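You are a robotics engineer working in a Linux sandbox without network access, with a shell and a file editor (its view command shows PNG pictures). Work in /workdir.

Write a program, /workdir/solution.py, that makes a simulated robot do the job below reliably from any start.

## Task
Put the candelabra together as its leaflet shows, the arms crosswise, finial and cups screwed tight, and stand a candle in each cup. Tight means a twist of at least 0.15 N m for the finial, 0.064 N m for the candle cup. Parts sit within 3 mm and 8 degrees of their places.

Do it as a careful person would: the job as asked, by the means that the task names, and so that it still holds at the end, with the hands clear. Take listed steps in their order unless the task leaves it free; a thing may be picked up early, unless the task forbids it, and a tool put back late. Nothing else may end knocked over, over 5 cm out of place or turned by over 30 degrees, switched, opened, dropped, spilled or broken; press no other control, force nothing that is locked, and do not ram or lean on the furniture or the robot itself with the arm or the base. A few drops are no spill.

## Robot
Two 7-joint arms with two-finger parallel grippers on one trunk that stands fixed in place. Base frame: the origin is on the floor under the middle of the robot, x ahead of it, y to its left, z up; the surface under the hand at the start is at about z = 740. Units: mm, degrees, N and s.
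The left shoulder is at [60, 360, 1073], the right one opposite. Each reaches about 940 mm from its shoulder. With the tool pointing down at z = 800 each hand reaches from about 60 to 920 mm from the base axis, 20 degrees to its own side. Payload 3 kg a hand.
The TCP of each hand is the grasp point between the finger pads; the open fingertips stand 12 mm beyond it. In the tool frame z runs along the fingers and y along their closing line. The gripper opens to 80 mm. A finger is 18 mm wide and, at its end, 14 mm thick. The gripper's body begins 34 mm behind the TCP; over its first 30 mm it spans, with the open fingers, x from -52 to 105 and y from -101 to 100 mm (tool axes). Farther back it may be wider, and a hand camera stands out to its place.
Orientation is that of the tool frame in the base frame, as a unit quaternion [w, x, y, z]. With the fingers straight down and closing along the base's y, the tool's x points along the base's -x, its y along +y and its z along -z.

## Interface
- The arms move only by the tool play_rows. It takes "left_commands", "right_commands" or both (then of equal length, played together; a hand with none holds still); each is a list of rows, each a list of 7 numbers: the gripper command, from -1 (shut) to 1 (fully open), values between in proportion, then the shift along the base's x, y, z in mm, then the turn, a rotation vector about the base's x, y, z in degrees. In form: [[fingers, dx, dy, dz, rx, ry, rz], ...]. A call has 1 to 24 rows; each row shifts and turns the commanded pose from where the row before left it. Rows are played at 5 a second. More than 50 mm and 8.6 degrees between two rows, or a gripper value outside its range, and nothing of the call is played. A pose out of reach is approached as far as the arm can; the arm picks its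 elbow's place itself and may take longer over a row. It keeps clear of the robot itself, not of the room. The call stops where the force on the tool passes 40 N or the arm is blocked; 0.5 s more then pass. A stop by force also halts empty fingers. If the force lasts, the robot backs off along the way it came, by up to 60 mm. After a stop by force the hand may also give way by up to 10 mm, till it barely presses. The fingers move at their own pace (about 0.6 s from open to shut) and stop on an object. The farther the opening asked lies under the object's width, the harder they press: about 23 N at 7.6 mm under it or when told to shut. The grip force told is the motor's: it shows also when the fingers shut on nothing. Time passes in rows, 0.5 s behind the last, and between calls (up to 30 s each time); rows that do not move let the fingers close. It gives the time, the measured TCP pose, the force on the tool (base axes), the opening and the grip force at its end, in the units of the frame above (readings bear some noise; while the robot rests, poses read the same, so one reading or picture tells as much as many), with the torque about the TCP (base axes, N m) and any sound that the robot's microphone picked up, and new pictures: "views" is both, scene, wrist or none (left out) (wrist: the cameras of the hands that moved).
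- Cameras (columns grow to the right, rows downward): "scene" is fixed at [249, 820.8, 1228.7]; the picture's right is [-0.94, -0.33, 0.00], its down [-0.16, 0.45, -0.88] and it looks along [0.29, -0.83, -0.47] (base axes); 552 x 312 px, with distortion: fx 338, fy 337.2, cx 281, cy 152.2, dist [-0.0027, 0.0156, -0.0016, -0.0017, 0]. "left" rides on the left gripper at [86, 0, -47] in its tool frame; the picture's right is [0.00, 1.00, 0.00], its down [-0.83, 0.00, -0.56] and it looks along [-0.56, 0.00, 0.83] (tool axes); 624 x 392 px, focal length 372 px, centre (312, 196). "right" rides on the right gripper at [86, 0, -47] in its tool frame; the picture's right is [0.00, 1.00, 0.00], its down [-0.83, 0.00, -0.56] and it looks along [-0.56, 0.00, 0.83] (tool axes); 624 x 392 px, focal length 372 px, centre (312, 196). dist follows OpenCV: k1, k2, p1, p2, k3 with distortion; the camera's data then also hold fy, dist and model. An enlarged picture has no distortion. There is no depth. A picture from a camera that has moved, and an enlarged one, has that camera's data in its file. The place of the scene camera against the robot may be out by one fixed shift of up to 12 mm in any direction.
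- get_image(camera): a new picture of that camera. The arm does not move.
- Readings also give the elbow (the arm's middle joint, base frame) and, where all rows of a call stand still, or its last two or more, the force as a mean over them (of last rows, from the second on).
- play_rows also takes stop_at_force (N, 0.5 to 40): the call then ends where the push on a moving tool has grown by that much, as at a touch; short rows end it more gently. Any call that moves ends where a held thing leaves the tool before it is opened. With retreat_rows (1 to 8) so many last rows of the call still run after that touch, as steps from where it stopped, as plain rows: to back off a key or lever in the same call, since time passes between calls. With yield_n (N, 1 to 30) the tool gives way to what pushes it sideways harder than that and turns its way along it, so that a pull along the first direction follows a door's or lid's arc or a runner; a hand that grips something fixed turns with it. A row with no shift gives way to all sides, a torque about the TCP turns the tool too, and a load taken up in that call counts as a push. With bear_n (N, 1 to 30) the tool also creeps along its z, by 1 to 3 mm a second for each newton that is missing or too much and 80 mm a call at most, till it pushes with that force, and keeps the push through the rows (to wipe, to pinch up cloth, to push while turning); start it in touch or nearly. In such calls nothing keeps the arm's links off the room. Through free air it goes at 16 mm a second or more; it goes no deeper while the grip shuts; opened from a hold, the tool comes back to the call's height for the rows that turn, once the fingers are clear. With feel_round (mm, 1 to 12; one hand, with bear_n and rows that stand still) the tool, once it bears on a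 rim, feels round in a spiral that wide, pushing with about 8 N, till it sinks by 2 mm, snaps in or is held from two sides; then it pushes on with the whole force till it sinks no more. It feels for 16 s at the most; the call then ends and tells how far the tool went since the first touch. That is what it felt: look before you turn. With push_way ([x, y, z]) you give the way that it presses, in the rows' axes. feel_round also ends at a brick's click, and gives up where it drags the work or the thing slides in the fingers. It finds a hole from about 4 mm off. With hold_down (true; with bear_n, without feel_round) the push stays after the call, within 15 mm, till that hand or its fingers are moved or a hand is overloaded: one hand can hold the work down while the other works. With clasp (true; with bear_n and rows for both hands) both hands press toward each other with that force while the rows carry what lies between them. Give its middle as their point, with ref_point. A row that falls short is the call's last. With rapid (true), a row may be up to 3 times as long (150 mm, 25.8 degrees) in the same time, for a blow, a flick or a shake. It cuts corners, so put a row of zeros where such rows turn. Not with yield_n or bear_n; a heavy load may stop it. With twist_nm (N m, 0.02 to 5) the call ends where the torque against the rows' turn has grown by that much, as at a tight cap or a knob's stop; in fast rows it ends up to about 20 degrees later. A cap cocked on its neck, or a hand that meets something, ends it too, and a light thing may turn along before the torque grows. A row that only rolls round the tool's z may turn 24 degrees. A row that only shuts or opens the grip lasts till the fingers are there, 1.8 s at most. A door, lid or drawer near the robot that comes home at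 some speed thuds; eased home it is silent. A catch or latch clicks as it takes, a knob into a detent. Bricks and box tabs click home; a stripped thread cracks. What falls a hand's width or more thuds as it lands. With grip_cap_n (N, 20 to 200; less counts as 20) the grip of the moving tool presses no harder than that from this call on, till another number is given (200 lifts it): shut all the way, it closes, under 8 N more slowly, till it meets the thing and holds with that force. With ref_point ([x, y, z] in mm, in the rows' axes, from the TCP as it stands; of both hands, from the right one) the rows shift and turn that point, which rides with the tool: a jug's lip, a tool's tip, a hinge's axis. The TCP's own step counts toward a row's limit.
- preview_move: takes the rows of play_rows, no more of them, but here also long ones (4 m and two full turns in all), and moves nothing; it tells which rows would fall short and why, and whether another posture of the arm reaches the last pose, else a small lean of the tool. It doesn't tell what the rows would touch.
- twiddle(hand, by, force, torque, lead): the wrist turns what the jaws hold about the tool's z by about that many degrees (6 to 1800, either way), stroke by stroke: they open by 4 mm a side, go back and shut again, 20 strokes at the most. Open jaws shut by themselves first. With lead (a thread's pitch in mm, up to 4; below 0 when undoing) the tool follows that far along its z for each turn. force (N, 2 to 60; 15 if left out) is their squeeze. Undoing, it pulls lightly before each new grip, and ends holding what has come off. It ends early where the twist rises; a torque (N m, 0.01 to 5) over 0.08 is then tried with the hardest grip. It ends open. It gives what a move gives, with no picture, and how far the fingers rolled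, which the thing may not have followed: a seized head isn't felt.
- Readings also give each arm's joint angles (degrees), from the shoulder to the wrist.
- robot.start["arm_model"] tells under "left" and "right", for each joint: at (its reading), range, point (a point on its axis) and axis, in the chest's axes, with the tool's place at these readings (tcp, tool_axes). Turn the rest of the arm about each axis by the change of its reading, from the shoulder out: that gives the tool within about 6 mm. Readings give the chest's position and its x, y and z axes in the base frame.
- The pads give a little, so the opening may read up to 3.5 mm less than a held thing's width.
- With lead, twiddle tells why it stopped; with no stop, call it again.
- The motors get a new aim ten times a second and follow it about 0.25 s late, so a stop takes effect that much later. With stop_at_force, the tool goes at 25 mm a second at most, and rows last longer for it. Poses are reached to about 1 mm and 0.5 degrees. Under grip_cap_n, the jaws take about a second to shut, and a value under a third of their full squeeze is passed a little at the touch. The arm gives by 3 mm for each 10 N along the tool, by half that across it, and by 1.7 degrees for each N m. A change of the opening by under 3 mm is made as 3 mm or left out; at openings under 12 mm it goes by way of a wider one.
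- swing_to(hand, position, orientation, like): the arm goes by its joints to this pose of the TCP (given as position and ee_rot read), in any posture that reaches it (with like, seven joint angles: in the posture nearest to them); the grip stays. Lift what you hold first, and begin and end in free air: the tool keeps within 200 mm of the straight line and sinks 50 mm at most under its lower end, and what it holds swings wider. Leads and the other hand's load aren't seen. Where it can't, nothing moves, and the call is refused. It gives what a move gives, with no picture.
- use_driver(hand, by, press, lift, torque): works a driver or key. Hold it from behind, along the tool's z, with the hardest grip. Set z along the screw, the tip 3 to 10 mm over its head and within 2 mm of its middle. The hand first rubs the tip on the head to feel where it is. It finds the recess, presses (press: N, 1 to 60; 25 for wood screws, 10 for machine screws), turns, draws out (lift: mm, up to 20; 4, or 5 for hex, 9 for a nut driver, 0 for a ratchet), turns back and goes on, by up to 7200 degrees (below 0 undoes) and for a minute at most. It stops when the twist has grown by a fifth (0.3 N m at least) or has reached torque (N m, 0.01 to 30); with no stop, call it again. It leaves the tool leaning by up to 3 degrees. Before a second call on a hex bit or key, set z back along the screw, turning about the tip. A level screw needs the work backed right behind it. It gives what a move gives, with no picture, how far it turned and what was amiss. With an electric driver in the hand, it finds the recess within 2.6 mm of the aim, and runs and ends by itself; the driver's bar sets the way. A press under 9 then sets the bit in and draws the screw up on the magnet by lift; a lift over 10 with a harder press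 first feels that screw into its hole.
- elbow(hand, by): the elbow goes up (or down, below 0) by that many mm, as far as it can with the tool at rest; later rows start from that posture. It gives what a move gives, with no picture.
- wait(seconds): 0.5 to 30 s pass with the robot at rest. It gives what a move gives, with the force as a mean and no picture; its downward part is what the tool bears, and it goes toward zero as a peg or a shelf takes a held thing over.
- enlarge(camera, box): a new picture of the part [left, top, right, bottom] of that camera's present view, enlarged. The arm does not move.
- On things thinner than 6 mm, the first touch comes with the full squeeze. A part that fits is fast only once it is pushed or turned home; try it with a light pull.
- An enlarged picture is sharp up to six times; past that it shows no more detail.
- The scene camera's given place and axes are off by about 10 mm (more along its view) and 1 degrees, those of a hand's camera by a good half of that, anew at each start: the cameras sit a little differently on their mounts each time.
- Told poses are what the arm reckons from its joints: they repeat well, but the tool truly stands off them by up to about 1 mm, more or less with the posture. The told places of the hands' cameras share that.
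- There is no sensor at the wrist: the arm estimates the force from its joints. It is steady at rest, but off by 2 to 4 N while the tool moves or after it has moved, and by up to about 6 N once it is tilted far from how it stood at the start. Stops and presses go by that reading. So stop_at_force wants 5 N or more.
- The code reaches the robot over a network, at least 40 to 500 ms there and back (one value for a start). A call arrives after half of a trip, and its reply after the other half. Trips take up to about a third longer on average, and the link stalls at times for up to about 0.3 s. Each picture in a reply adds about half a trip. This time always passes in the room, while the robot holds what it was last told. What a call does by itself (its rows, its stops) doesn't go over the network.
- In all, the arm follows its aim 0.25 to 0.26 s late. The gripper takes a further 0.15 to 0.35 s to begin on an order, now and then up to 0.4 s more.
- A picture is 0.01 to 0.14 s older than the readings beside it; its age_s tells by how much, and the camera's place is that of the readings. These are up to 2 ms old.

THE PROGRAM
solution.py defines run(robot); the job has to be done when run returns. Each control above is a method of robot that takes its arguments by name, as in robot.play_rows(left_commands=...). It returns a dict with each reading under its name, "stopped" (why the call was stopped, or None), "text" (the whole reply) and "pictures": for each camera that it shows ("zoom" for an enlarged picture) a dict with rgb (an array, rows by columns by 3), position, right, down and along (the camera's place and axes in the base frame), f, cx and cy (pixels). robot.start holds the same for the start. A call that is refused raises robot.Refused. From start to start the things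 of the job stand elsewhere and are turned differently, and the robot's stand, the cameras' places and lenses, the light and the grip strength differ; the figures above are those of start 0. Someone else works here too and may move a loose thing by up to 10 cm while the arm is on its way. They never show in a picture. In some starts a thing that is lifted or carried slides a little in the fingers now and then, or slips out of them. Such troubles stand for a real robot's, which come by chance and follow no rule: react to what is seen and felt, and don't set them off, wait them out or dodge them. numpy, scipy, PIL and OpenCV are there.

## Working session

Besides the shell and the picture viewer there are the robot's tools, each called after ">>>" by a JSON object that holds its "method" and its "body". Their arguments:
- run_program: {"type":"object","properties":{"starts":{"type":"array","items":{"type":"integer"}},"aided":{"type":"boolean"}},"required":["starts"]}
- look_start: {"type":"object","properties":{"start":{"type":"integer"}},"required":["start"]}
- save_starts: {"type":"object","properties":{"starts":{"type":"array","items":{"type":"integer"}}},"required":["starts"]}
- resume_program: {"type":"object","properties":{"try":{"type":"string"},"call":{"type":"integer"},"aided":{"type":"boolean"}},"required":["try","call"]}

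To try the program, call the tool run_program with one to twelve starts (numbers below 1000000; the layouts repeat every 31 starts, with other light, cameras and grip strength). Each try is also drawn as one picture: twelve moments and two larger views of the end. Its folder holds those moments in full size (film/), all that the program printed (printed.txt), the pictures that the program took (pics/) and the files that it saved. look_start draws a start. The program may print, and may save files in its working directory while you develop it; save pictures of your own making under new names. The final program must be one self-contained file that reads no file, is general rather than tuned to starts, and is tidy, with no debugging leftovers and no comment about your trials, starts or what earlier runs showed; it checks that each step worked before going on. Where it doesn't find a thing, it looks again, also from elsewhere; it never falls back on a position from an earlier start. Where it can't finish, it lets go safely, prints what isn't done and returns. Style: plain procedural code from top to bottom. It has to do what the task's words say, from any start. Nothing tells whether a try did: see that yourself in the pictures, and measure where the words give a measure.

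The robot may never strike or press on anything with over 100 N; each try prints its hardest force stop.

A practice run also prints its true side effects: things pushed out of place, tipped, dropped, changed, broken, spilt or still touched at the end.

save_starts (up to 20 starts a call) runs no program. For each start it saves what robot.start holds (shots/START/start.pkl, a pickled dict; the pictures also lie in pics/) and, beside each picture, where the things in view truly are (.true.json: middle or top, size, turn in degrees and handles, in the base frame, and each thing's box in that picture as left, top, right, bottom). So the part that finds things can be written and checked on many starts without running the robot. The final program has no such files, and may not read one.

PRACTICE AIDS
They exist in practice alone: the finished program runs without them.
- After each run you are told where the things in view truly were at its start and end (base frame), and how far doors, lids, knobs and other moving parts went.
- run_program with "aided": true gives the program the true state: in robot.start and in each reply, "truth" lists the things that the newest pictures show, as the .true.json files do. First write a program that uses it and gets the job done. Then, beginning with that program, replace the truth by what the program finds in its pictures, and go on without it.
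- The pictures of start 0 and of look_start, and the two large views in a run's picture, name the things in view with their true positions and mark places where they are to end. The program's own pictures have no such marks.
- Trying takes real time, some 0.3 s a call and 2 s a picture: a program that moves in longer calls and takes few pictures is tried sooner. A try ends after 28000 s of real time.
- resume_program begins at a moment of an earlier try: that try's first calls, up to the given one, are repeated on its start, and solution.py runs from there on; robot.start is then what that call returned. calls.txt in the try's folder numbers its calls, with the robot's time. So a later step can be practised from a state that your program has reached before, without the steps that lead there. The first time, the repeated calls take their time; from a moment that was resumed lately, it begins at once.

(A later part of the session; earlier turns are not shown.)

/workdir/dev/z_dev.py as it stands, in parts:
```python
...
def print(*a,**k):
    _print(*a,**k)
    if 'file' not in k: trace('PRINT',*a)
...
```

View /workdir/v.png

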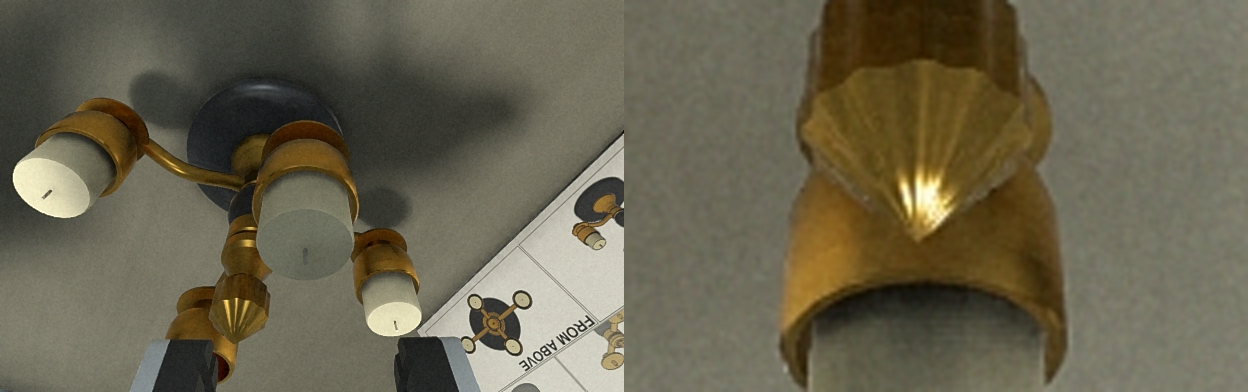

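>>> {"method": "run_program", "body": {"starts": [182,183,184,185,186,187,188,189,190,191,192,193]}}

```text
start 182: the program ran to its end; ended at 1685 s after 840 calls; force stops 0; side effects: none; picture: runs/062_start182/film.png
truly, at the start (base frame, mm): candelabra foot middle [757.0, -26.0, 813.0], turned 101.0 degrees; bell cover middle [579.0, 75.0, 758.0], turned -63.0 degrees; long arm middle [388.0, 67.0, 752.0], turned 88.0 degrees; black bead middle [693.0, 212.0, 758.0], turned 91.0 degrees; short arm middle [611.0, -85.0, 751.0], turned 97.0 degrees; collar middle [619.0, 313.0, 746.0], turned -10.0 degrees; votive candle middle [623.0, -254.0, 763.0], turned 47.0 degrees; votive candle middle [655.0, -357.0, 763.0], turned 34.0 degrees; votive candle middle [737.0, -338.0, 763.0], turned -59.0 degrees; votive candle middle [566.0, -465.0, 763.0], turned 28.0 degrees; finial middle [676.0, 114.0, 753.0], turned 0.0 degrees; candle cup middle [759.0, -189.0, 759.0], turned -99.0 degrees; candle cup middle [501.0, -93.0, 759.0], turned -56.0 degrees; candle cup middle [684.0, -160.0, 759.0], turned 97.0 degrees; candle cup middle [881.0, -399.0, 759.0], turned -14.0 degrees; candelabra leaflet middle [954.0, -40.0, 873.0], turned -90.0 degrees
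truly, at the end (base frame, mm): candelabra foot middle [608.0, -31.0, 812.0], turned 88.0 degrees; bell cover middle [609.0, -30.0, 778.0], turned -71.0 degrees; long arm middle [608.0, -30.0, 808.0], turned -2.0 degrees; black bead middle [607.0, -31.0, 828.0], turned 89.0 degrees; short arm middle [609.0, -31.0, 857.0], turned 88.0 degrees; collar middle [609.0, -30.0, 866.0], turned -17.0 degrees; votive candle middle [709.0, -34.0, 850.0], turned 126.0 degrees; votive candle middle [507.0, -27.0, 850.0], turned -148.0 degrees; votive candle middle [611.0, 34.0, 899.0], turned -121.0 degrees; votive candle middle [606.0, -95.0, 899.0], turned 176.0 degrees; finial middle [608.0, -31.0, 896.0], turned 49.0 degrees; candle cup middle [508.0, -27.0, 830.0], turned 84.0 degrees; candle cup middle [611.0, 33.0, 879.0], turned -127.0 degrees; candle cup middle [708.0, -34.0, 830.0], turned 179.0 degrees; candle cup middle [606.0, -95.0, 879.0], turned -97.0 degrees
setback: the finial slipped out of the fingers
the candelabra is complete

start 183: the program ran to its end; ended at 1725 s after 790 calls; force stops 0; side effects: none; picture: runs/062_start183/film.png
truly, at the start (base frame, mm): candelabra foot middle [627.0, -112.0, 813.0], turned 167.0 degrees; bell cover middle [707.0, 258.0, 758.0], turned 125.0 degrees; long arm middle [821.0, 358.0, 752.0], turned 107.0 degrees; black bead middle [498.0, 338.0, 758.0], turned 24.0 degrees; short arm middle [576.0, 160.0, 751.0], turned 179.0 degrees; collar middle [718.0, 35.0, 746.0], turned -141.0 degrees; votive candle middle [793.0, -98.0, 763.0], turned 103.0 degrees; votive candle middle [581.0, -278.0, 763.0], turned -17.0 degrees; votive candle middle [509.0, -199.0, 763.0], turned 129.0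 degrees; votive candle middle [498.0, -403.0, 763.0], turned -48.0 degrees; finial middle [402.0, 138.0, 753.0], turned 55.0 degrees; candle cup middle [701.0, -276.0, 759.0], turned -21.0 degrees; candle cup middle [910.0, -343.0, 759.0], turned -89.0 degrees; candle cup middle [615.0, -396.0, 759.0], turned 120.0 degrees; candle cup middle [780.0, -245.0, 759.0], turned 97.0 degrees
truly, at the end (base frame, mm): candelabra foot middle [580.0, -60.0, 812.0], turned 178.0 degrees; bell cover middle [581.0, -59.0, 778.0], turned 121.0 degrees; long arm middle [580.0, -60.0, 808.0], turned 178.0 degrees; black bead middle [580.0, -60.0, 828.0], turned 19.0 degrees; short arm middle [581.0, -59.0, 857.0], turned 89.0 degrees; collar middle [581.0, -59.0, 866.0], turned -147.0 degrees; votive candle middle [479.0, -57.0, 850.0], turned -38.0 degrees; votive candle middle [581.0, 5.0, 899.0], turned -78.0 degrees; votive candle middle [681.0, -63.0, 850.0], turned -113.0 degrees; votive candle middle [579.0, -124.0, 899.0], turned 100.0 degrees; finial middle [580.0, -60.0, 896.0], turned 102.0 degrees; candle cup middle [680.0, -63.0, 830.0], turned 91.0 degrees; candle cup middle [579.0, -123.0, 879.0], turned -32.0 degrees; candle cup middle [582.0, 5.0, 879.0], turned 61.0 degrees; candle cup middle [480.0, -57.0, 830.0], turned -72.0 degrees
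setback: the cup slipped out of the fingers
the candelabra is complete

start 184: the program ran to its end; ended at 2003 s after 812 calls; force stops 0; side effects: none; picture: runs/062_start184/film.png
truly, at the start (base frame, mm): candelabra foot middle [728.0, -185.0, 813.0], turned -35.0 degrees; bell cover middle [687.0, -4.0, 758.0], turned 83.0 degrees; long arm middle [795.0, 292.0, 752.0], turned -93.0 degrees; black bead middle [470.0, 47.0, 758.0], turned 153.0 degrees; short arm middle [601.0, 305.0, 751.0], turned 2.0 degrees; collar middle [598.0, 402.0, 746.0], turned -55.0 degrees; votive candle middle [804.0, -337.0, 763.0], turned 71.0 degrees; votive candle middle [586.0, -171.0, 763.0], turned 177.0 degrees; votive candle middle [690.0, -379.0, 763.0], turned 29.0 degrees; votive candle middle [584.0, -262.0, 763.0], turned 0.0 degrees; finial middle [744.0, 75.0, 753.0], turned -142.0 degrees; candle cup middle [555.0, 125.0, 759.0], turned -14.0 degrees; candle cup middle [601.0, -77.0, 759.0], turned 179.0 degrees; candle cup middle [477.0, -280.0, 759.0], turned -65.0 degrees; candle cup middle [759.0, -11.0, 759.0], turned -165.0 degrees
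truly, at the end (base frame, mm): candelabra foot middle [491.0, -61.0, 812.0], turned -3.0 degrees; bell cover middle [491.0, -61.0, 778.0], turned 75.0 degrees; long arm middle [492.0, -62.0, 808.0], turned 177.0 degrees; black bead middle [491.0, -61.0, 828.0], turned 150.0 degrees; short arm middle [491.0, -62.0, 857.0], turned 84.0 degrees; collar middle [491.0, -62.0, 866.0], turned -59.0 degrees; votive candle middle [484.0, -126.0, 899.0], turned -144.0 degrees; votive candle middle [592.0, -67.0, 850.0], turned -146.0 degrees; votive candle middle [498.0, 2.0, 899.0], turned -29.0 degrees; votive candle middle [391.0, -56.0, 850.0], turned 177.0 degrees; finial middle [491.0, -61.0, 896.0], turned 13.0 degrees; candle cup middle [392.0, -56.0, 830.0], turned 154.0 degrees; candle cup middle [591.0, -68.0, 830.0], turned 80.0 degrees; candle cup middle [498.0, 2.0, 879.0], turned 152.0 degrees; candle cup middle [484.0, -125.0, 879.0], turned -176.0 degrees
the candelabra is complete

start 185: the program ran to its end; ended at 1985 s after 841 calls; force stops 0; side effects: none; picture: runs/062_start185/film.png
truly, at the start (base frame, mm): candelabra foot middle [567.0, -249.0, 813.0], turned -166.0 degrees; bell cover middle [472.0, 177.0, 758.0], turned -56.0 degrees; long arm middle [762.0, 166.0, 752.0], turned -84.0 degrees; black bead middle [776.0, -44.0, 758.0], turned 138.0 degrees; short arm middle [639.0, 189.0, 751.0], turned 50.0 degrees; collar middle [916.0, 235.0, 746.0], turned 24.0 degrees; votive candle middle [738.0, -431.0, 763.0], turned 47.0 degrees; votive candle middle [759.0, -233.0, 763.0], turned -175.0 degrees; votive candle middle [585.0, -500.0, 763.0], turned -2.0 degrees; votive candle middle [582.0, -410.0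, 763.0], turned 2.0 degrees; finial middle [682.0, -8.0, 753.0], turned 105.0 degrees; candle cup middle [743.0, -165.0, 759.0], turned -77.0 degrees; candle cup middle [521.0, 5.0, 759.0], turned 5.0 degrees; candle cup middle [597.0, -5.0, 759.0], turned -82.0 degrees; candle cup middle [844.0, -311.0, 759.0], turned -179.0 degrees
truly, at the end (base frame, mm): candelabra foot middle [490.0, -121.0, 812.0], turned 178.0 degrees; bell cover middle [490.0, -121.0, 778.0], turned -60.0 degrees; long arm middle [490.0, -121.0, 808.0], turned -2.0 degrees; black bead middle [490.0, -120.0, 828.0], turned 130.0 degrees; short arm middle [491.0, -120.0, 857.0], turned 88.0 degrees; collar middle [491.0, -121.0, 866.0], turned -50.0 degrees; votive candle middle [489.0, -185.0, 899.0], turned -165.0 degrees; votive candle middle [591.0, -124.0, 850.0], turned -47.0 degrees; votive candle middle [390.0, -118.0, 850.0], turned -179.0 degrees; finial middle [490.0, -121.0, 896.0], turned -87.0 degrees; candle cup middle [493.0, -56.0, 879.0], turned 139.0 degrees; candle cup middle [390.0, -118.0, 830.0], turned 94.0 degrees; candle cup middle [590.0, -124.0, 830.0], turned 15.0 degrees; candle cup middle [488.0, -184.0, 879.0], turned -10.0 degrees
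setback: the collar slipped out of the fingers
the candelabra is complete

start 186: the program ran to its end; ended at 2098 s after 929 calls; force stops 0; side effects: none; picture: runs/062_start186/film.png
truly, at the start (base frame, mm): candelabra foot middle [473.0, -125.0, 813.0], turned 38.0 degrees; bell cover middle [663.0, 113.0, 758.0], turned -69.0 degrees; long arm middle [793.0, 25.0, 752.0], turned -80.0 degrees; black bead middle [414.0, 169.0, 758.0], turned -18.0 degrees; short arm middle [490.0, 376.0, 751.0], turned -131.0 degrees; collar middle [911.0, 216.0, 746.0], turned -116.0 degrees; votive candle middle [700.0, -264.0, 763.0], turned -98.0 degrees; votive candle middle [646.0, -329.0, 763.0], turned 46.0 degrees; votive candle middle [707.0, -431.0, 763.0], turned 80.0 degrees; votive candle middle [642.0, -516.0, 763.0], turned 11.0 degrees; finial middle [629.0, 307.0, 753.0], turned 16.0 degrees; candle cup middle [600.0, 27.0, 759.0], turned -20.0 degrees; candle cup middle [568.0, -259.0, 759.0], turned -1.0 degrees; candle cup middle [425.0, -412.0, 759.0], turned -144.0 degrees; candle cup middle [767.0, -146.0, 759.0], turned -3.0 degrees
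truly, at the end (base frame, mm): candelabra foot middle [479.0, -124.0, 812.0], turned -12.0 degrees; bell cover middle [479.0, -123.0, 778.0], turned -79.0 degrees; long arm middle [478.0, -124.0, 808.0], turned -12.0 degrees; black bead middle [478.0, -124.0, 828.0], turned -47.0 degrees; short arm middle [479.0, -124.0, 857.0], turned -102.0 degrees; collar middle [479.0, -123.0, 866.0], turned 148.0 degrees; votive candle middle [577.0, -145.0, 850.0], turned -21.0 degrees; votive candle middle [380.0, -102.0, 850.0], turned -137.0 degrees; votive candle middle [492.0, -61.0, 899.0], turned 28.0 degrees; votive candle middle [465.0, -187.0, 899.0], turned 178.0 degrees; finial middle [479.0, -124.0, 896.0], turned 26.0 degrees; candle cup middle [381.0, -103.0, 830.0], turned 158.0 degrees; candle cup middle [576.0, -145.0, 830.0], turned 76.0 degrees; candle cup middle [465.0, -186.0, 879.0], turned 140.0 degrees; candle cup middle [492.0, -61.0, 879.0], turned -80.0 degrees
setback: the bead slipped out of the fingers
setback: the finial slipped out of the fingers
the candelabra is complete

start 187: the program ran to its end; ended at 1827 s after 859 calls; force stops 0; side effects: none; picture: runs/062_start187/film.png
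truly, at the start (base frame, mm): candelabra foot middle [585.0, -59.0, 813.0], turned -85.0 degrees; bell cover middle [415.0, 210.0, 758.0], turned -14.0 degrees; long arm middle [770.0, 230.0, 752.0], turned -90.0 degrees; black bead middle [749.0, 428.0, 758.0], turned 143.0 degrees; short arm middle [632.0, 178.0, 751.0], turned 1.0 degrees; collar middle [724.0, -72.0, 746.0], turned -10.0 degrees; votive candle middle [765.0, -362.0, 763.0], turned 138.0 degrees; votive candle middle [717.0, -479.0, 763.0], turned -37.0 degrees; votive candle middle [628.0, -263.0, 763.0], turned -25.0 degrees; votive candle middle [783.0, -497.0, 763.0], turned 104.0 degrees; finial middle [624.0, 268.0, 753.0], turned -56.0 degrees; candle cup middle [609.0, -378.0, 759.0], turned 122.0 degrees; candle cup middle [645.0, -196.0, 759.0], turned 77.0 degrees; candle cup middle [791.0, -216.0, 759.0], turned 38.0 degrees; candle cup middle [733.0, -137.0, 759.0], turned -128.0 degrees
truly, at the end (base frame, mm): candelabra foot middle [520.0, -61.0, 812.0], turned -93.0 degrees; bell cover middle [520.0, -61.0, 778.0], turned -21.0 degrees; long arm middle [520.0, -61.0, 808.0], turned -3.0 degrees; black bead middle [520.0, -62.0, 828.0], turned 139.0 degrees; short arm middle [520.0, -61.0, 857.0], turned -93.0 degrees; collar middle [520.0, -61.0, 866.0], turned -15.0 degrees; votive candle middle [420.0, -56.0, 850.0], turned -46.0 degrees; votive candle middle [523.0, 3.0, 899.0], turned -90.0 degrees; votive candle middle [620.0, -66.0, 850.0], turned 61.0 degrees; votive candle middle [517.0, -126.0, 899.0], turned -100.0 degrees; finial middle [520.0, -61.0, 896.0], turned -95.0 degrees; candle cup middle [517.0, -125.0, 879.0], turned 118.0 degrees; candle cup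 middle [620.0, -67.0, 830.0], turned 161.0 degrees; candle cup middle [524.0, 3.0, 879.0], turned -17.0 degrees; candle cup middle [420.0, -56.0, 830.0], turned 61.0 degrees
setback: the fingers missed the long arm
the candelabra is complete

start 188: the program ran to its end; ended at 1636 s after 766 calls; force stops 0; side effects: none; picture: runs/062_start188/film.png
truly, at the start (base frame, mm): candelabra foot middle [501.0, 171.0, 813.0], turned -179.0 degrees; bell cover middle [715.0, -22.0, 758.0], turned -119.0 degrees; long arm middle [697.0, 181.0, 752.0], turned -90.0 degrees; black bead middle [773.0, 359.0, 758.0], turned 75.0 degrees; short arm middle [615.0, 123.0, 751.0], turned -90.0 degrees; collar middle [639.0, 413.0, 746.0], turned 131.0 degrees; votive candle middle [674.0, -173.0, 763.0], turned -31.0 degrees; votive candle middle [540.0, -201.0, 763.0], turned -160.0 degrees; votive candle middle [603.0, -336.0, 763.0], turned 108.0 degrees; votive candle middle [518.0, -409.0, 763.0], turned -28.0 degrees; finial middle [611.0, 273.0, 753.0], turned 123.0 degrees; candle cup middle [570.0, -23.0, 759.0], turned -74.0 degrees; candle cup middle [695.0, -403.0, 759.0], turned -133.0 degrees; candle cup middle [679.0, -478.0, 759.0], turned 93.0 degrees; candle cup middle [586.0, -136.0, 759.0], turned -5.0 degrees
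truly, at the end (base frame, mm): candelabra foot middle [491.0, 123.0, 812.0], turned 178.0 degrees; bell cover middle [491.0, 123.0, 778.0], turned -117.0 degrees; long arm middle [491.0, 123.0, 808.0], turned -2.0 degrees; black bead middle [491.0, 123.0, 828.0], turned 77.0 degrees; short arm middle [491.0, 123.0, 857.0], turned -92.0 degrees; collar middle [491.0, 122.0, 866.0], turned 124.0 degrees; votive candle middle [390.0, 126.0, 850.0], turned 148.0 degrees; votive candle middle [591.0, 119.0, 850.0], turned -72.0 degrees; votive candle middle [493.0, 187.0, 899.0], turned 66.0 degrees; votive candle middle [488.0, 58.0, 899.0], turned 99.0 degrees; finial middle [491.0, 123.0, 896.0], turned 59.0 degrees; candle cup middle [591.0, 120.0, 830.0], turned -175.0 degrees; candle cup middle [493.0, 187.0, 879.0], turned 161.0 degrees; candle cup middle [488.0, 59.0, 879.0], turned 60.0 degrees; candle cup middle [391.0, 126.0, 830.0], turned -99.0 degrees
the candelabra is complete

start 189: the program ran to its end; ended at 1662 s after 823 calls; force stops 0; side effects: none; picture: runs/062_start189/film.png
truly, at the start (base frame, mm): candelabra foot middle [615.0, -89.0, 813.0], turned -78.0 degrees; bell cover middle [769.0, -47.0, 758.0], turned 105.0 degrees; long arm middle [463.0, 307.0, 752.0], turned -8.0 degrees; black bead middle [801.0, 225.0, 758.0], turned 67.0 degrees; short arm middle [640.0, 120.0, 751.0], turned 79.0 degrees; collar middle [432.0, 156.0, 746.0], turned -35.0 degrees; votive candle middle [410.0, -337.0, 763.0], turned -47.0 degrees; votive candle middle [558.0, -450.0, 763.0], turned 24.0 degrees; votive candle middle [463.0, -273.0, 763.0], turned 173.0 degrees; votive candle middle [606.0, -320.0, 763.0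], turned -13.0 degrees; finial middle [817.0, 368.0, 753.0], turned 51.0 degrees; candle cup middle [460.0, -200.0, 759.0], turned 13.0 degrees; candle cup middle [759.0, -278.0, 759.0], turned -90.0 degrees; candle cup middle [791.0, -472.0, 759.0], turned 13.0 degrees; candle cup middle [743.0, -198.0, 759.0], turned 77.0 degrees
truly, at the end (base frame, mm): candelabra foot middle [540.0, -48.0, 812.0], turned -78.0 degrees; bell cover middle [540.0, -48.0, 778.0], turned 104.0 degrees; long arm middle [540.0, -48.0, 808.0], turned 12.0 degrees; black bead middle [540.0, -48.0, 828.0], turned 69.0 degrees; short arm middle [539.0, -48.0, 857.0], turned 102.0 degrees; collar middle [540.0, -49.0, 866.0], turned -35.0 degrees; votive candle middle [525.0, 15.0, 899.0], turned -115.0 degrees; votive candle middle [554.0, -112.0, 899.0], turned -175.0 degrees; votive candle middle [638.0, -25.0, 850.0], turned -104.0 degrees; votive candle middle [442.0, -70.0, 850.0], turned 169.0 degrees; finial middle [540.0, -48.0, 896.0], turned 37.0 degrees; candle cup middle [638.0, -26.0, 830.0], turned 116.0 degrees; candle cup middle [526.0, 14.0, 879.0], turned -165.0 degrees; candle cup middle [553.0, -111.0, 879.0], turned 3.0 degrees; candle cup middle [442.0, -69.0, 830.0], turned -84.0 degrees
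setback: the post is not where it was seen
setback: the long arm slipped out of the fingers
the candelabra is complete

start 190: the program ran to its end; ended at 1872 s after 789 calls; force stops 0; side effects: none; picture: runs/062_start190/film.png
truly, at the start (base frame, mm): candelabra foot middle [792.0, -81.0, 813.0], turned 101.0 degrees; bell cover middle [810.0, 152.0, 758.0], turned -56.0 degrees; long arm middle [534.0, -29.0, 752.0], turned 106.0 degrees; black bead middle [669.0, -61.0, 758.0], turned 52.0 degrees; short arm middle [687.0, 108.0, 751.0], turned -100.0 degrees; collar middle [803.0, 243.0, 746.0], turned 169.0 degrees; votive candle middle [626.0, -258.0, 763.0], turned 118.0 degrees; votive candle middle [690.0, -408.0, 763.0], turned -20.0 degrees; votive candle middle [549.0, -473.0, 763.0], turned 48.0 degrees; votive candle middle [751.0, -234.0, 763.0], turned -102.0 degrees; finial middle [481.0, 196.0, 753.0], turned -12.0 degrees; candle cup middle [766.0, 41.0, 759.0], turned 94.0 degrees; candle cup middle [791.0, -404.0, 759.0], turned 56.0 degrees; candle cup middle [780.0, -305.0, 759.0], turned -55.0 degrees; candle cup middle [489.0, -202.0, 759.0], turned 163.0 degrees
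truly, at the end (base frame, mm): candelabra foot middle [519.0, 29.0, 812.0], turned 85.0 degrees; bell cover middle [519.0, 30.0, 778.0], turned -60.0 degrees; long arm middle [519.0, 30.0, 808.0], turned 174.0 degrees; black bead middle [518.0, 30.0, 828.0], turned 46.0 degrees; short arm middle [520.0, 30.0, 857.0], turned -96.0 degrees; collar middle [519.0, 30.0, 866.0], turned 159.0 degrees; votive candle middle [619.0, 18.0, 850.0], turned -159.0 degrees; votive candle middle [526.0, 94.0, 899.0], turned -55.0 degrees; votive candle middle [513.0, -34.0, 899.0], turned -176.0 degrees; votive candle middle [419.0, 41.0, 850.0], turned 82.0 degrees; finial middle [519.0, 29.0, 896.0], turned -50.0 degrees; candle cup middle [420.0, 40.0, 830.0], turned 176.0 degrees; candle cup middle [513.0, -34.0, 879.0], turned 55.0 degrees; candle cup middle [526.0, 94.0, 879.0], turned 80.0 degrees; candle cup middle [619.0, 19.0, 830.0], turned -115.0 degrees
the candelabra is complete

start 191: the program ran to its end; ended at 1640 s after 754 calls; force stops 0; side effects: none; picture: runs/062_start191/film.png
truly, at the start (base frame, mm): candelabra foot middle [719.0, -6.0, 813.0], turned -36.0 degrees; bell cover middle [490.0, 229.0, 758.0], turned 161.0 degrees; long arm middle [818.0, 299.0, 752.0], turned -122.0 degrees; black bead middle [548.0, -60.0, 758.0], turned -18.0 degrees; short arm middle [565.0, 366.0, 751.0], turned 36.0 degrees; collar middle [717.0, 143.0, 746.0], turned 140.0 degrees; votive candle middle [845.0, -371.0, 763.0], turned -62.0 degrees; votive candle middle [526.0, -209.0, 763.0], turned -57.0 degrees; votive candle middle [778.0, -389.0, 763.0], turned 178.0 degrees; votive candle middle [597.0, -184.0, 763.0],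 turned -91.0 degrees; finial middle [642.0, 161.0, 753.0], turned -106.0 degrees; candle cup middle [780.0, -297.0, 759.0], turned 57.0 degrees; candle cup middle [362.0, -117.0, 759.0], turned 137.0 degrees; candle cup middle [713.0, -461.0, 759.0], turned -102.0 degrees; candle cup middle [414.0, -419.0, 759.0], turned 118.0 degrees
truly, at the end (base frame, mm): candelabra foot middle [544.0, 62.0, 812.0], turned -8.0 degrees; bell cover middle [544.0, 62.0, 778.0], turned 147.0 degrees; long arm middle [544.0, 62.0, 808.0], turned 172.0 degrees; black bead middle [544.0, 63.0, 828.0], turned -32.0 degrees; short arm middle [544.0, 61.0, 857.0], turned 82.0 degrees; collar middle [544.0, 61.0, 866.0], turned 128.0 degrees; votive candle middle [535.0, -2.0, 899.0], turned 100.0 degrees; votive candle middle [444.0, 76.0, 850.0], turned 127.0 degrees; votive candle middle [553.0, 125.0, 899.0], turned 140.0 degrees; votive candle middle [643.0, 49.0, 850.0], turned -9.0 degrees; finial middle [544.0, 62.0, 896.0], turned -18.0 degrees; candle cup middle [445.0, 76.0, 830.0], turned -114.0 degrees; candle cup middle [643.0, 48.0, 830.0], turned -139.0 degrees; candle cup middle [535.0, -2.0, 879.0], turned -114.0 degrees; candle cup middle [553.0, 125.0, 879.0], turned 50.0 degrees
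the candelabra is complete

start 192: the program ran to its end; ended at 1926 s after 893 calls; force stops 0; side effects: none; picture: runs/062_start192/film.png
truly, at the start (base frame, mm): candelabra foot middle [796.0, -29.0, 813.0], turned -76.0 degrees; bell cover middle [736.0, 334.0, 758.0], turned 113.0 degrees; long arm middle [829.0, 234.0, 752.0], turned -98.0 degrees; black bead middle [596.0, -28.0, 758.0], turned -170.0 degrees; short arm middle [634.0, 359.0, 751.0], turned 99.0 degrees; collar middle [506.0, 25.0, 746.0], turned -21.0 degrees; votive candle middle [782.0, -441.0, 763.0], turned -157.0 degrees; votive candle middle [683.0, -276.0, 763.0], turned -22.0 degrees; votive candle middle [537.0, -209.0, 763.0], turned -161.0 degrees; votive candle middle [795.0, -335.0, 763.0], turned -92.0 degrees; finial middle [672.0, 46.0, 753.0], turned -53.0 degrees; candle cup middle [747.0, -220.0, 759.0], turned 94.0 degrees; candle cup middle [487.0, -280.0, 759.0], turned -145.0 degrees; candle cup middle [667.0, -109.0, 759.0], turned 67.0 degrees; candle cup middle [816.0, -227.0, 759.0], turned 129.0 degrees
truly, at the end (base frame, mm): candelabra foot middle [491.0, 119.0, 812.0], turned -91.0 degrees; bell cover middle [491.0, 119.0, 778.0], turned 117.0 degrees; long arm middle [491.0, 118.0, 808.0], turned 179.0 degrees; black bead middle [491.0, 119.0, 828.0], turned -171.0 degrees; short arm middle [491.0, 118.0, 857.0], turned 89.0 degrees; collar middle [491.0, 118.0, 866.0], turned -23.0 degrees; votive candle middle [490.0, 53.0, 899.0], turned -18.0 degrees; votive candle middle [390.0, 120.0, 850.0], turned 156.0 degrees; votive candle middle [592.0, 117.0, 850.0], turned -72.0 degrees; votive candle middle [492.0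, 183.0, 899.0], turned -143.0 degrees; finial middle [491.0, 119.0, 896.0], turned -171.0 degrees; candle cup middle [492.0, 182.0, 879.0], turned 33.0 degrees; candle cup middle [391.0, 120.0, 830.0], turned 21.0 degrees; candle cup middle [591.0, 117.0, 830.0], turned -179.0 degrees; candle cup middle [490.0, 54.0, 879.0], turned 98.0 degrees
setback: stopped (right hand): the held thing left the tool; the commanded pose is now the measured one
setback: the cup is not where it was seen
the candelabra is complete

start 193: the program ran to its end; ended at 2176 s after 1067 calls; force stops 0; side effects: none; picture: runs/062_start193/film.png
truly, at the start (base frame, mm): candelabra foot middle [740.0, -83.0, 813.0], turned 11.0 degrees; bell cover middle [503.0, -109.0, 758.0], turned -56.0 degrees; long arm middle [908.0, 260.0, 752.0], turned -18.0 degrees; black bead middle [685.0, 319.0, 758.0], turned 16.0 degrees; short arm middle [718.0, 142.0, 751.0], turned 92.0 degrees; collar middle [615.0, 158.0, 746.0], turned 57.0 degrees; votive candle middle [726.0, -332.0, 763.0], turned -147.0 degrees; votive candle middle [629.0, -487.0, 763.0], turned 78.0 degrees; votive candle middle [403.0, -288.0, 763.0], turned 59.0 degrees; votive candle middle [625.0, -208.0, 763.0], turned 92.0 degrees; finial middle [416.0, 123.0, 753.0], turned -78.0 degrees; candle cup middle [625.0, 77.0, 759.0], turned -86.0 degrees; candle cup middle [614.0, -146.0, 759.0], turned -17.0 degrees; candle cup middle [597.0, -40.0, 759.0], turned 97.0 degrees; candle cup middle [525.0, -229.0, 759.0], turned -19.0 degrees; candelabra leaflet middle [942.0, -30.0, 873.0], turned -92.0 degrees
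truly, at the end (base frame, mm): candelabra foot middle [551.0, 0.0, 812.0], turned -3.0 degrees; bell cover middle [551.0, 1.0, 778.0], turned -61.0 degrees; long arm middle [551.0, 0.0, 808.0], turned 176.0 degrees; black bead middle [552.0, 0.0, 828.0], turned 14.0 degrees; short arm middle [551.0, 0.0, 857.0], turned 86.0 degrees; collar middle [551.0, -1.0, 866.0], turned 48.0 degrees; votive candle middle [554.0, 64.0, 899.0], turned 159.0 degrees; votive candle middle [450.0, 6.0, 850.0], turned -124.0 degrees; votive candle middle [651.0, -6.0, 850.0], turned 178.0 degrees; finial middle [551.0, 0.0, 896.0], turned 163.0 degrees; candle cup middle [451.0, 7.0, 830.0], turned -2.0 degrees; candle cup middle [651.0, -7.0, 830.0], turned 72.0 degrees; candle cup middle [555.0, 64.0, 879.0], turned -46.0 degrees; candle cup middle [547.0, -64.0, 879.0], turned -30.0 degrees
setback: the long arm is not where it was seen
setback: the finial slipped out of the fingers
setback: the finial slipped out of the fingers
the candelabra is complete
```

```bash
cd /workdir && md5sum solution.py solution_061.py && cat dev/last.py && python3 dev/last.py 062 && ls runs/062_start185 runs/062_start185/pics | tail -20
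```

```text
fd6c1550ed1a242ecdf7af519701ec63  solution.py
fd6c1550ed1a242ecdf7af519701ec63  solution_061.py
# last.py RUNNUMBER : last picture of each try of that run
import sys,glob,os,cv2,numpy as np
ims=[]
for d in sorted(glob.glob('/workdir/runs/%s_*'%sys.argv[1])):
    fs=sorted([f for f in glob.glob(d+'/pics/*.png') if 'scene' not in f],key=lambda f:int(os.path.basename(f).split('_')[0]))
    im=cv2.resize(cv2.imread(fs[-1]),None,fx=.55,fy=.55);cv2.putText(im,d.split('start')[-1],(4,20),0,.7,(255,255,0),2);ims.append(im)
while len(ims)%4: ims.append(ims[0]*0)
cv2.imwrite('/workdir/v.png',np.vstack([np.hstack(ims[i:i+4]) for i in range(0,len(ims),4)]))
821_right.json
821_right.png
835_right.json
835_right.png
842_right.json
842_right.png
853_right.json
853_right.png
856_right.json
856_right.png
868_right.json
868_right.png
873_right.json
873_right.png
886_right.json
886_right.png
891_right.json
891_right.png
903_right.json
903_right.png
```

View /workdir/v.png

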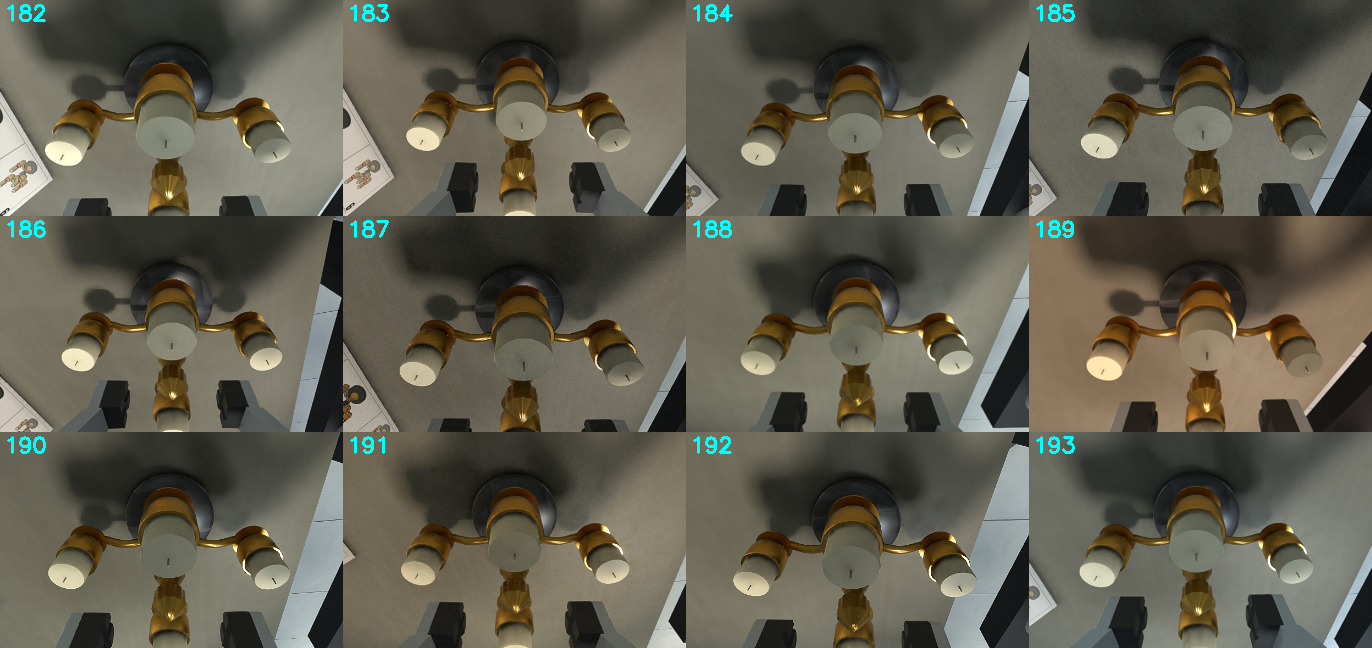

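```bash
cd /workdir && ls runs/062_start185 runs/062_start193 && ls runs | tail -30 && tail -25 runs/062_start185/printed.txt && echo ---- && tail -25 runs/062_start193/printed.txt
```

```text
runs/062_start185:
calls.txt
film
film.png
pics
printed.txt
solution.py

runs/062_start193:
calls.txt
film
film.png
pics
printed.txt
solution.py
059_start159
060_start157
060_start158
060_start159
060_start161
060_start164
061_start169
061_start170
061_start171
061_start172
061_start173
061_start174
061_start175
061_start176
061_start178
061_start179
061_start180
061_start181
062_start182
062_start183
062_start184
062_start185
062_start186
062_start187
062_start188
062_start189
062_start190
062_start191
062_start192
062_start193
setback: the collar slipped out of the fingers
the candelabra is complete
----
setback: the long arm is not where it was seen
setback: the finial slipped out of the fingers
setback: the finial slipped out of the fingers
the candelabra is complete
```

```bash
cd /workdir && python3 - <<'E'
import glob,os,cv2,numpy as np,re
rows=[]
for s in (185,193):
    d='runs/062_start%d'%s
    fs=sorted([f for f in glob.glob(d+'/pics/*.png') if 'scene' not in f],key=lambda f:int(os.path.basename(f).split('_')[0]))
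    ims=[]
    for f in fs[-8:]:
        im=cv2.resize(cv2.imread(f),(343,216));cv2.putText(im,'%d %s'%(s,os.path.basename(f)[:-4]),(4,20),0,.6,(255,255,0),2);ims.append(im)
    rows+= [np.hstack(ims[:4]),np.hstack(ims[4:])]
cv2.imwrite('v.png',np.vstack(rows))
print(os.listdir('runs/062_start185/film'))
E
head -5 runs/062_start185/calls.txt
```

```text
['01_46s.png', '07_866s.png', '08_1077s.png', '02_91s.png', '09_1330s.png', '11_1985s.png', '04_289s.png', '00_0s.png', '05_447s.png', '03_185s.png', '10_1642s.png', '06_685s.png']
1 1.1 s play_rows
2 2.9 s play_rows
3 4.9 s play_rows
4 6.5 s swing_to
5 8.0 s play_rows
```

View /workdir/v.png

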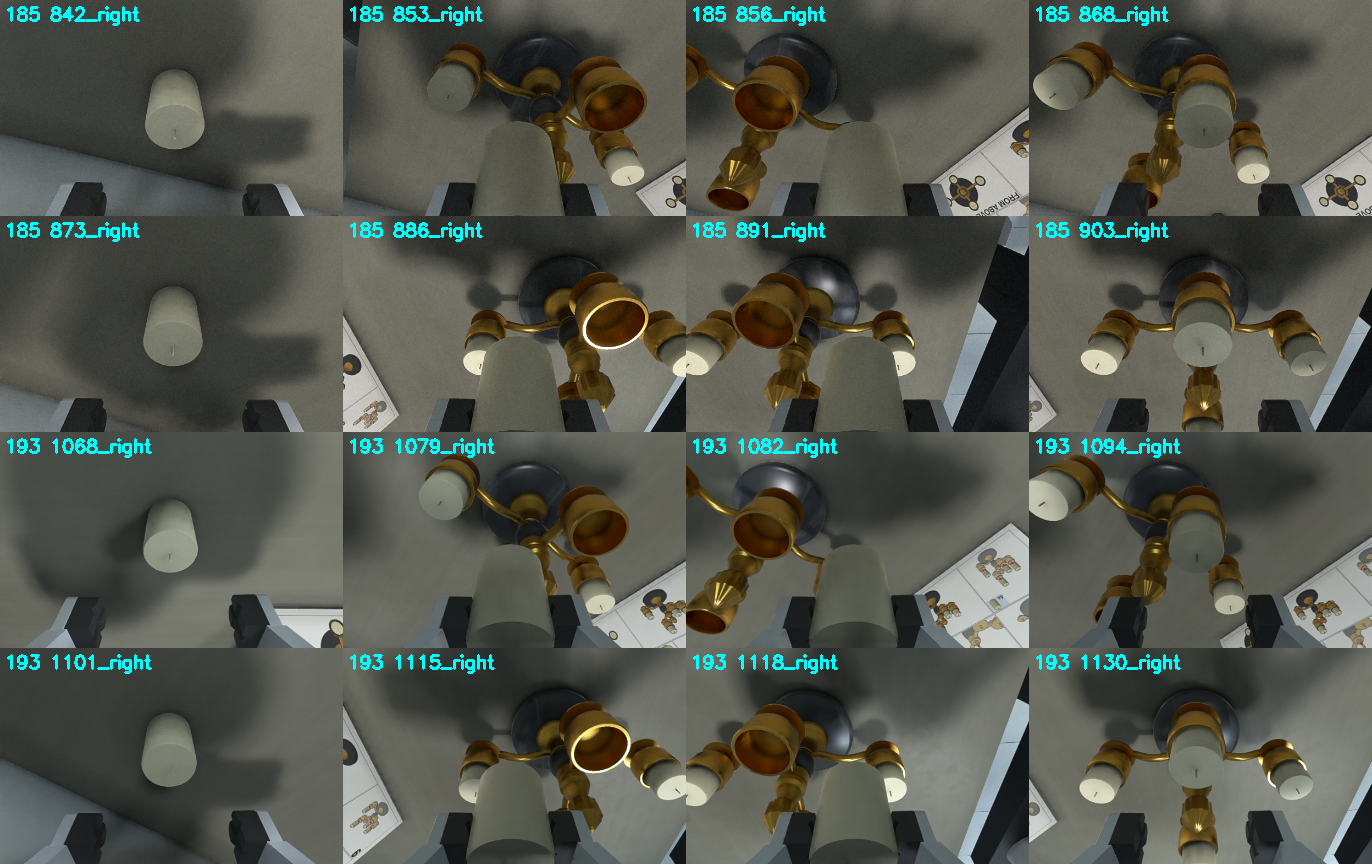

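View /workdir/runs/062_start185/film.png

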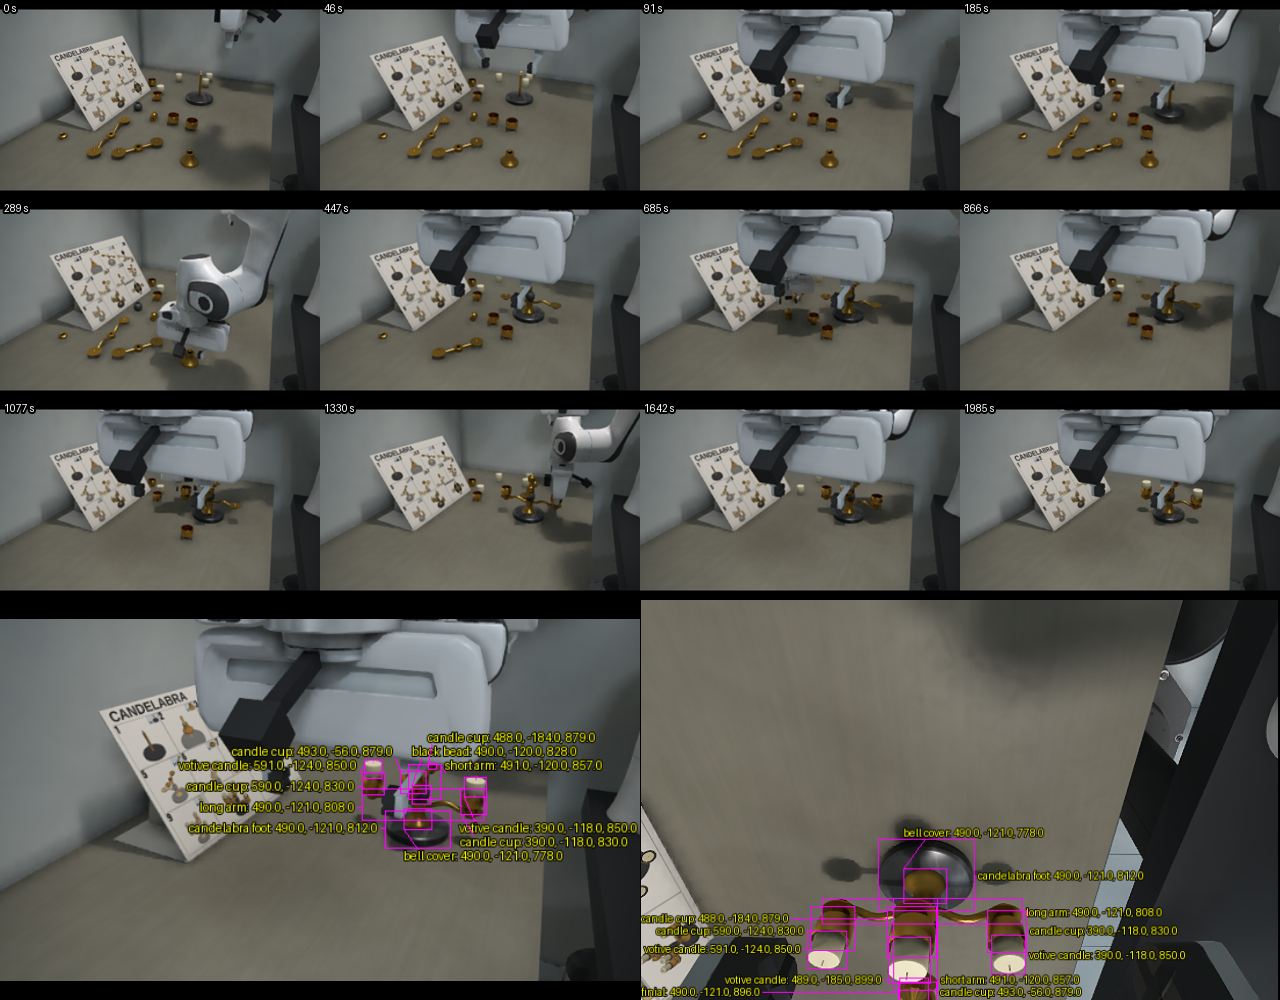

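View /workdir/runs/062_start193/film.png

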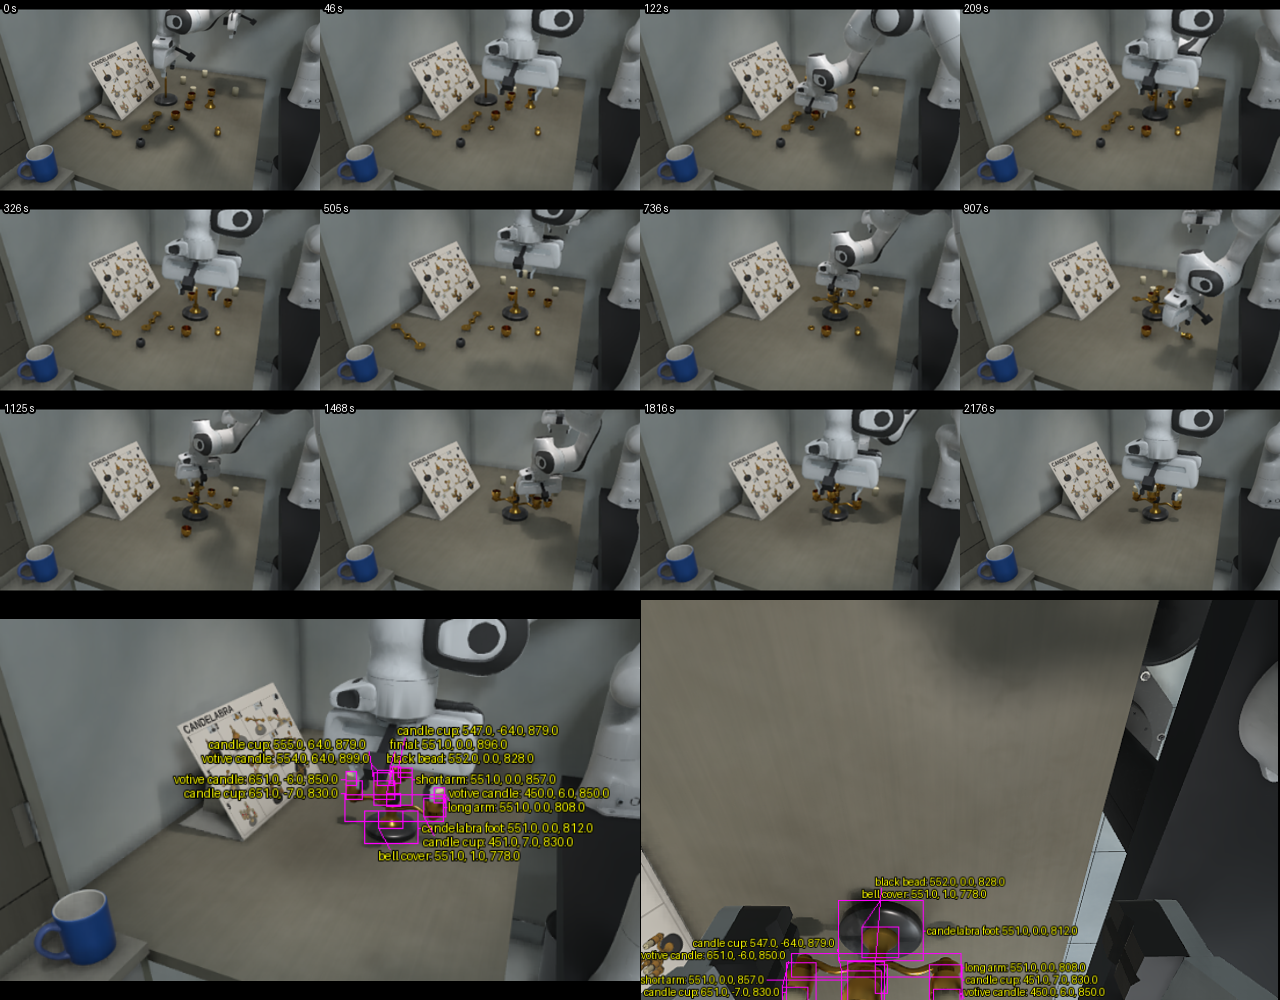

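```bash
cd /workdir && grep -n "twist_nm" solution.py | head; python3 - <<'E'
import glob,re
for d in sorted(glob.glob('runs/062_*')):
    names=[l.split()[3] for l in open(d+'/calls.txt') if len(l.split())>3]
    s=''.join('T' if n=='twiddle' else '.' if n=='play_rows' else 'o' for n in names)
    print(d,[len(m) for m in re.findall(r'T(\.{4,})',s)])
E
grep -n "def tighten" -A45 solution.py
```

```text
runs/062_start182 [16, 8, 7, 8, 7]
runs/062_start183 [18, 7, 9, 8, 8]
runs/062_start184 [8, 9, 10, 9, 9]
runs/062_start185 [10, 10, 7, 9, 10]
runs/062_start186 [12, 9, 9, 8, 9]
runs/062_start187 [12, 10, 9, 13, 10]
runs/062_start188 [7, 10, 11, 8, 8]
runs/062_start189 [9, 8, 8, 9, 11]
runs/062_start190 [10, 10, 8, 9, 9]
runs/062_start191 [18, 9, 8, 7, 7]
runs/062_start192 [8, 8, 10, 9, 11]
runs/062_start193 [19, 10, 9, 7, 9]
```

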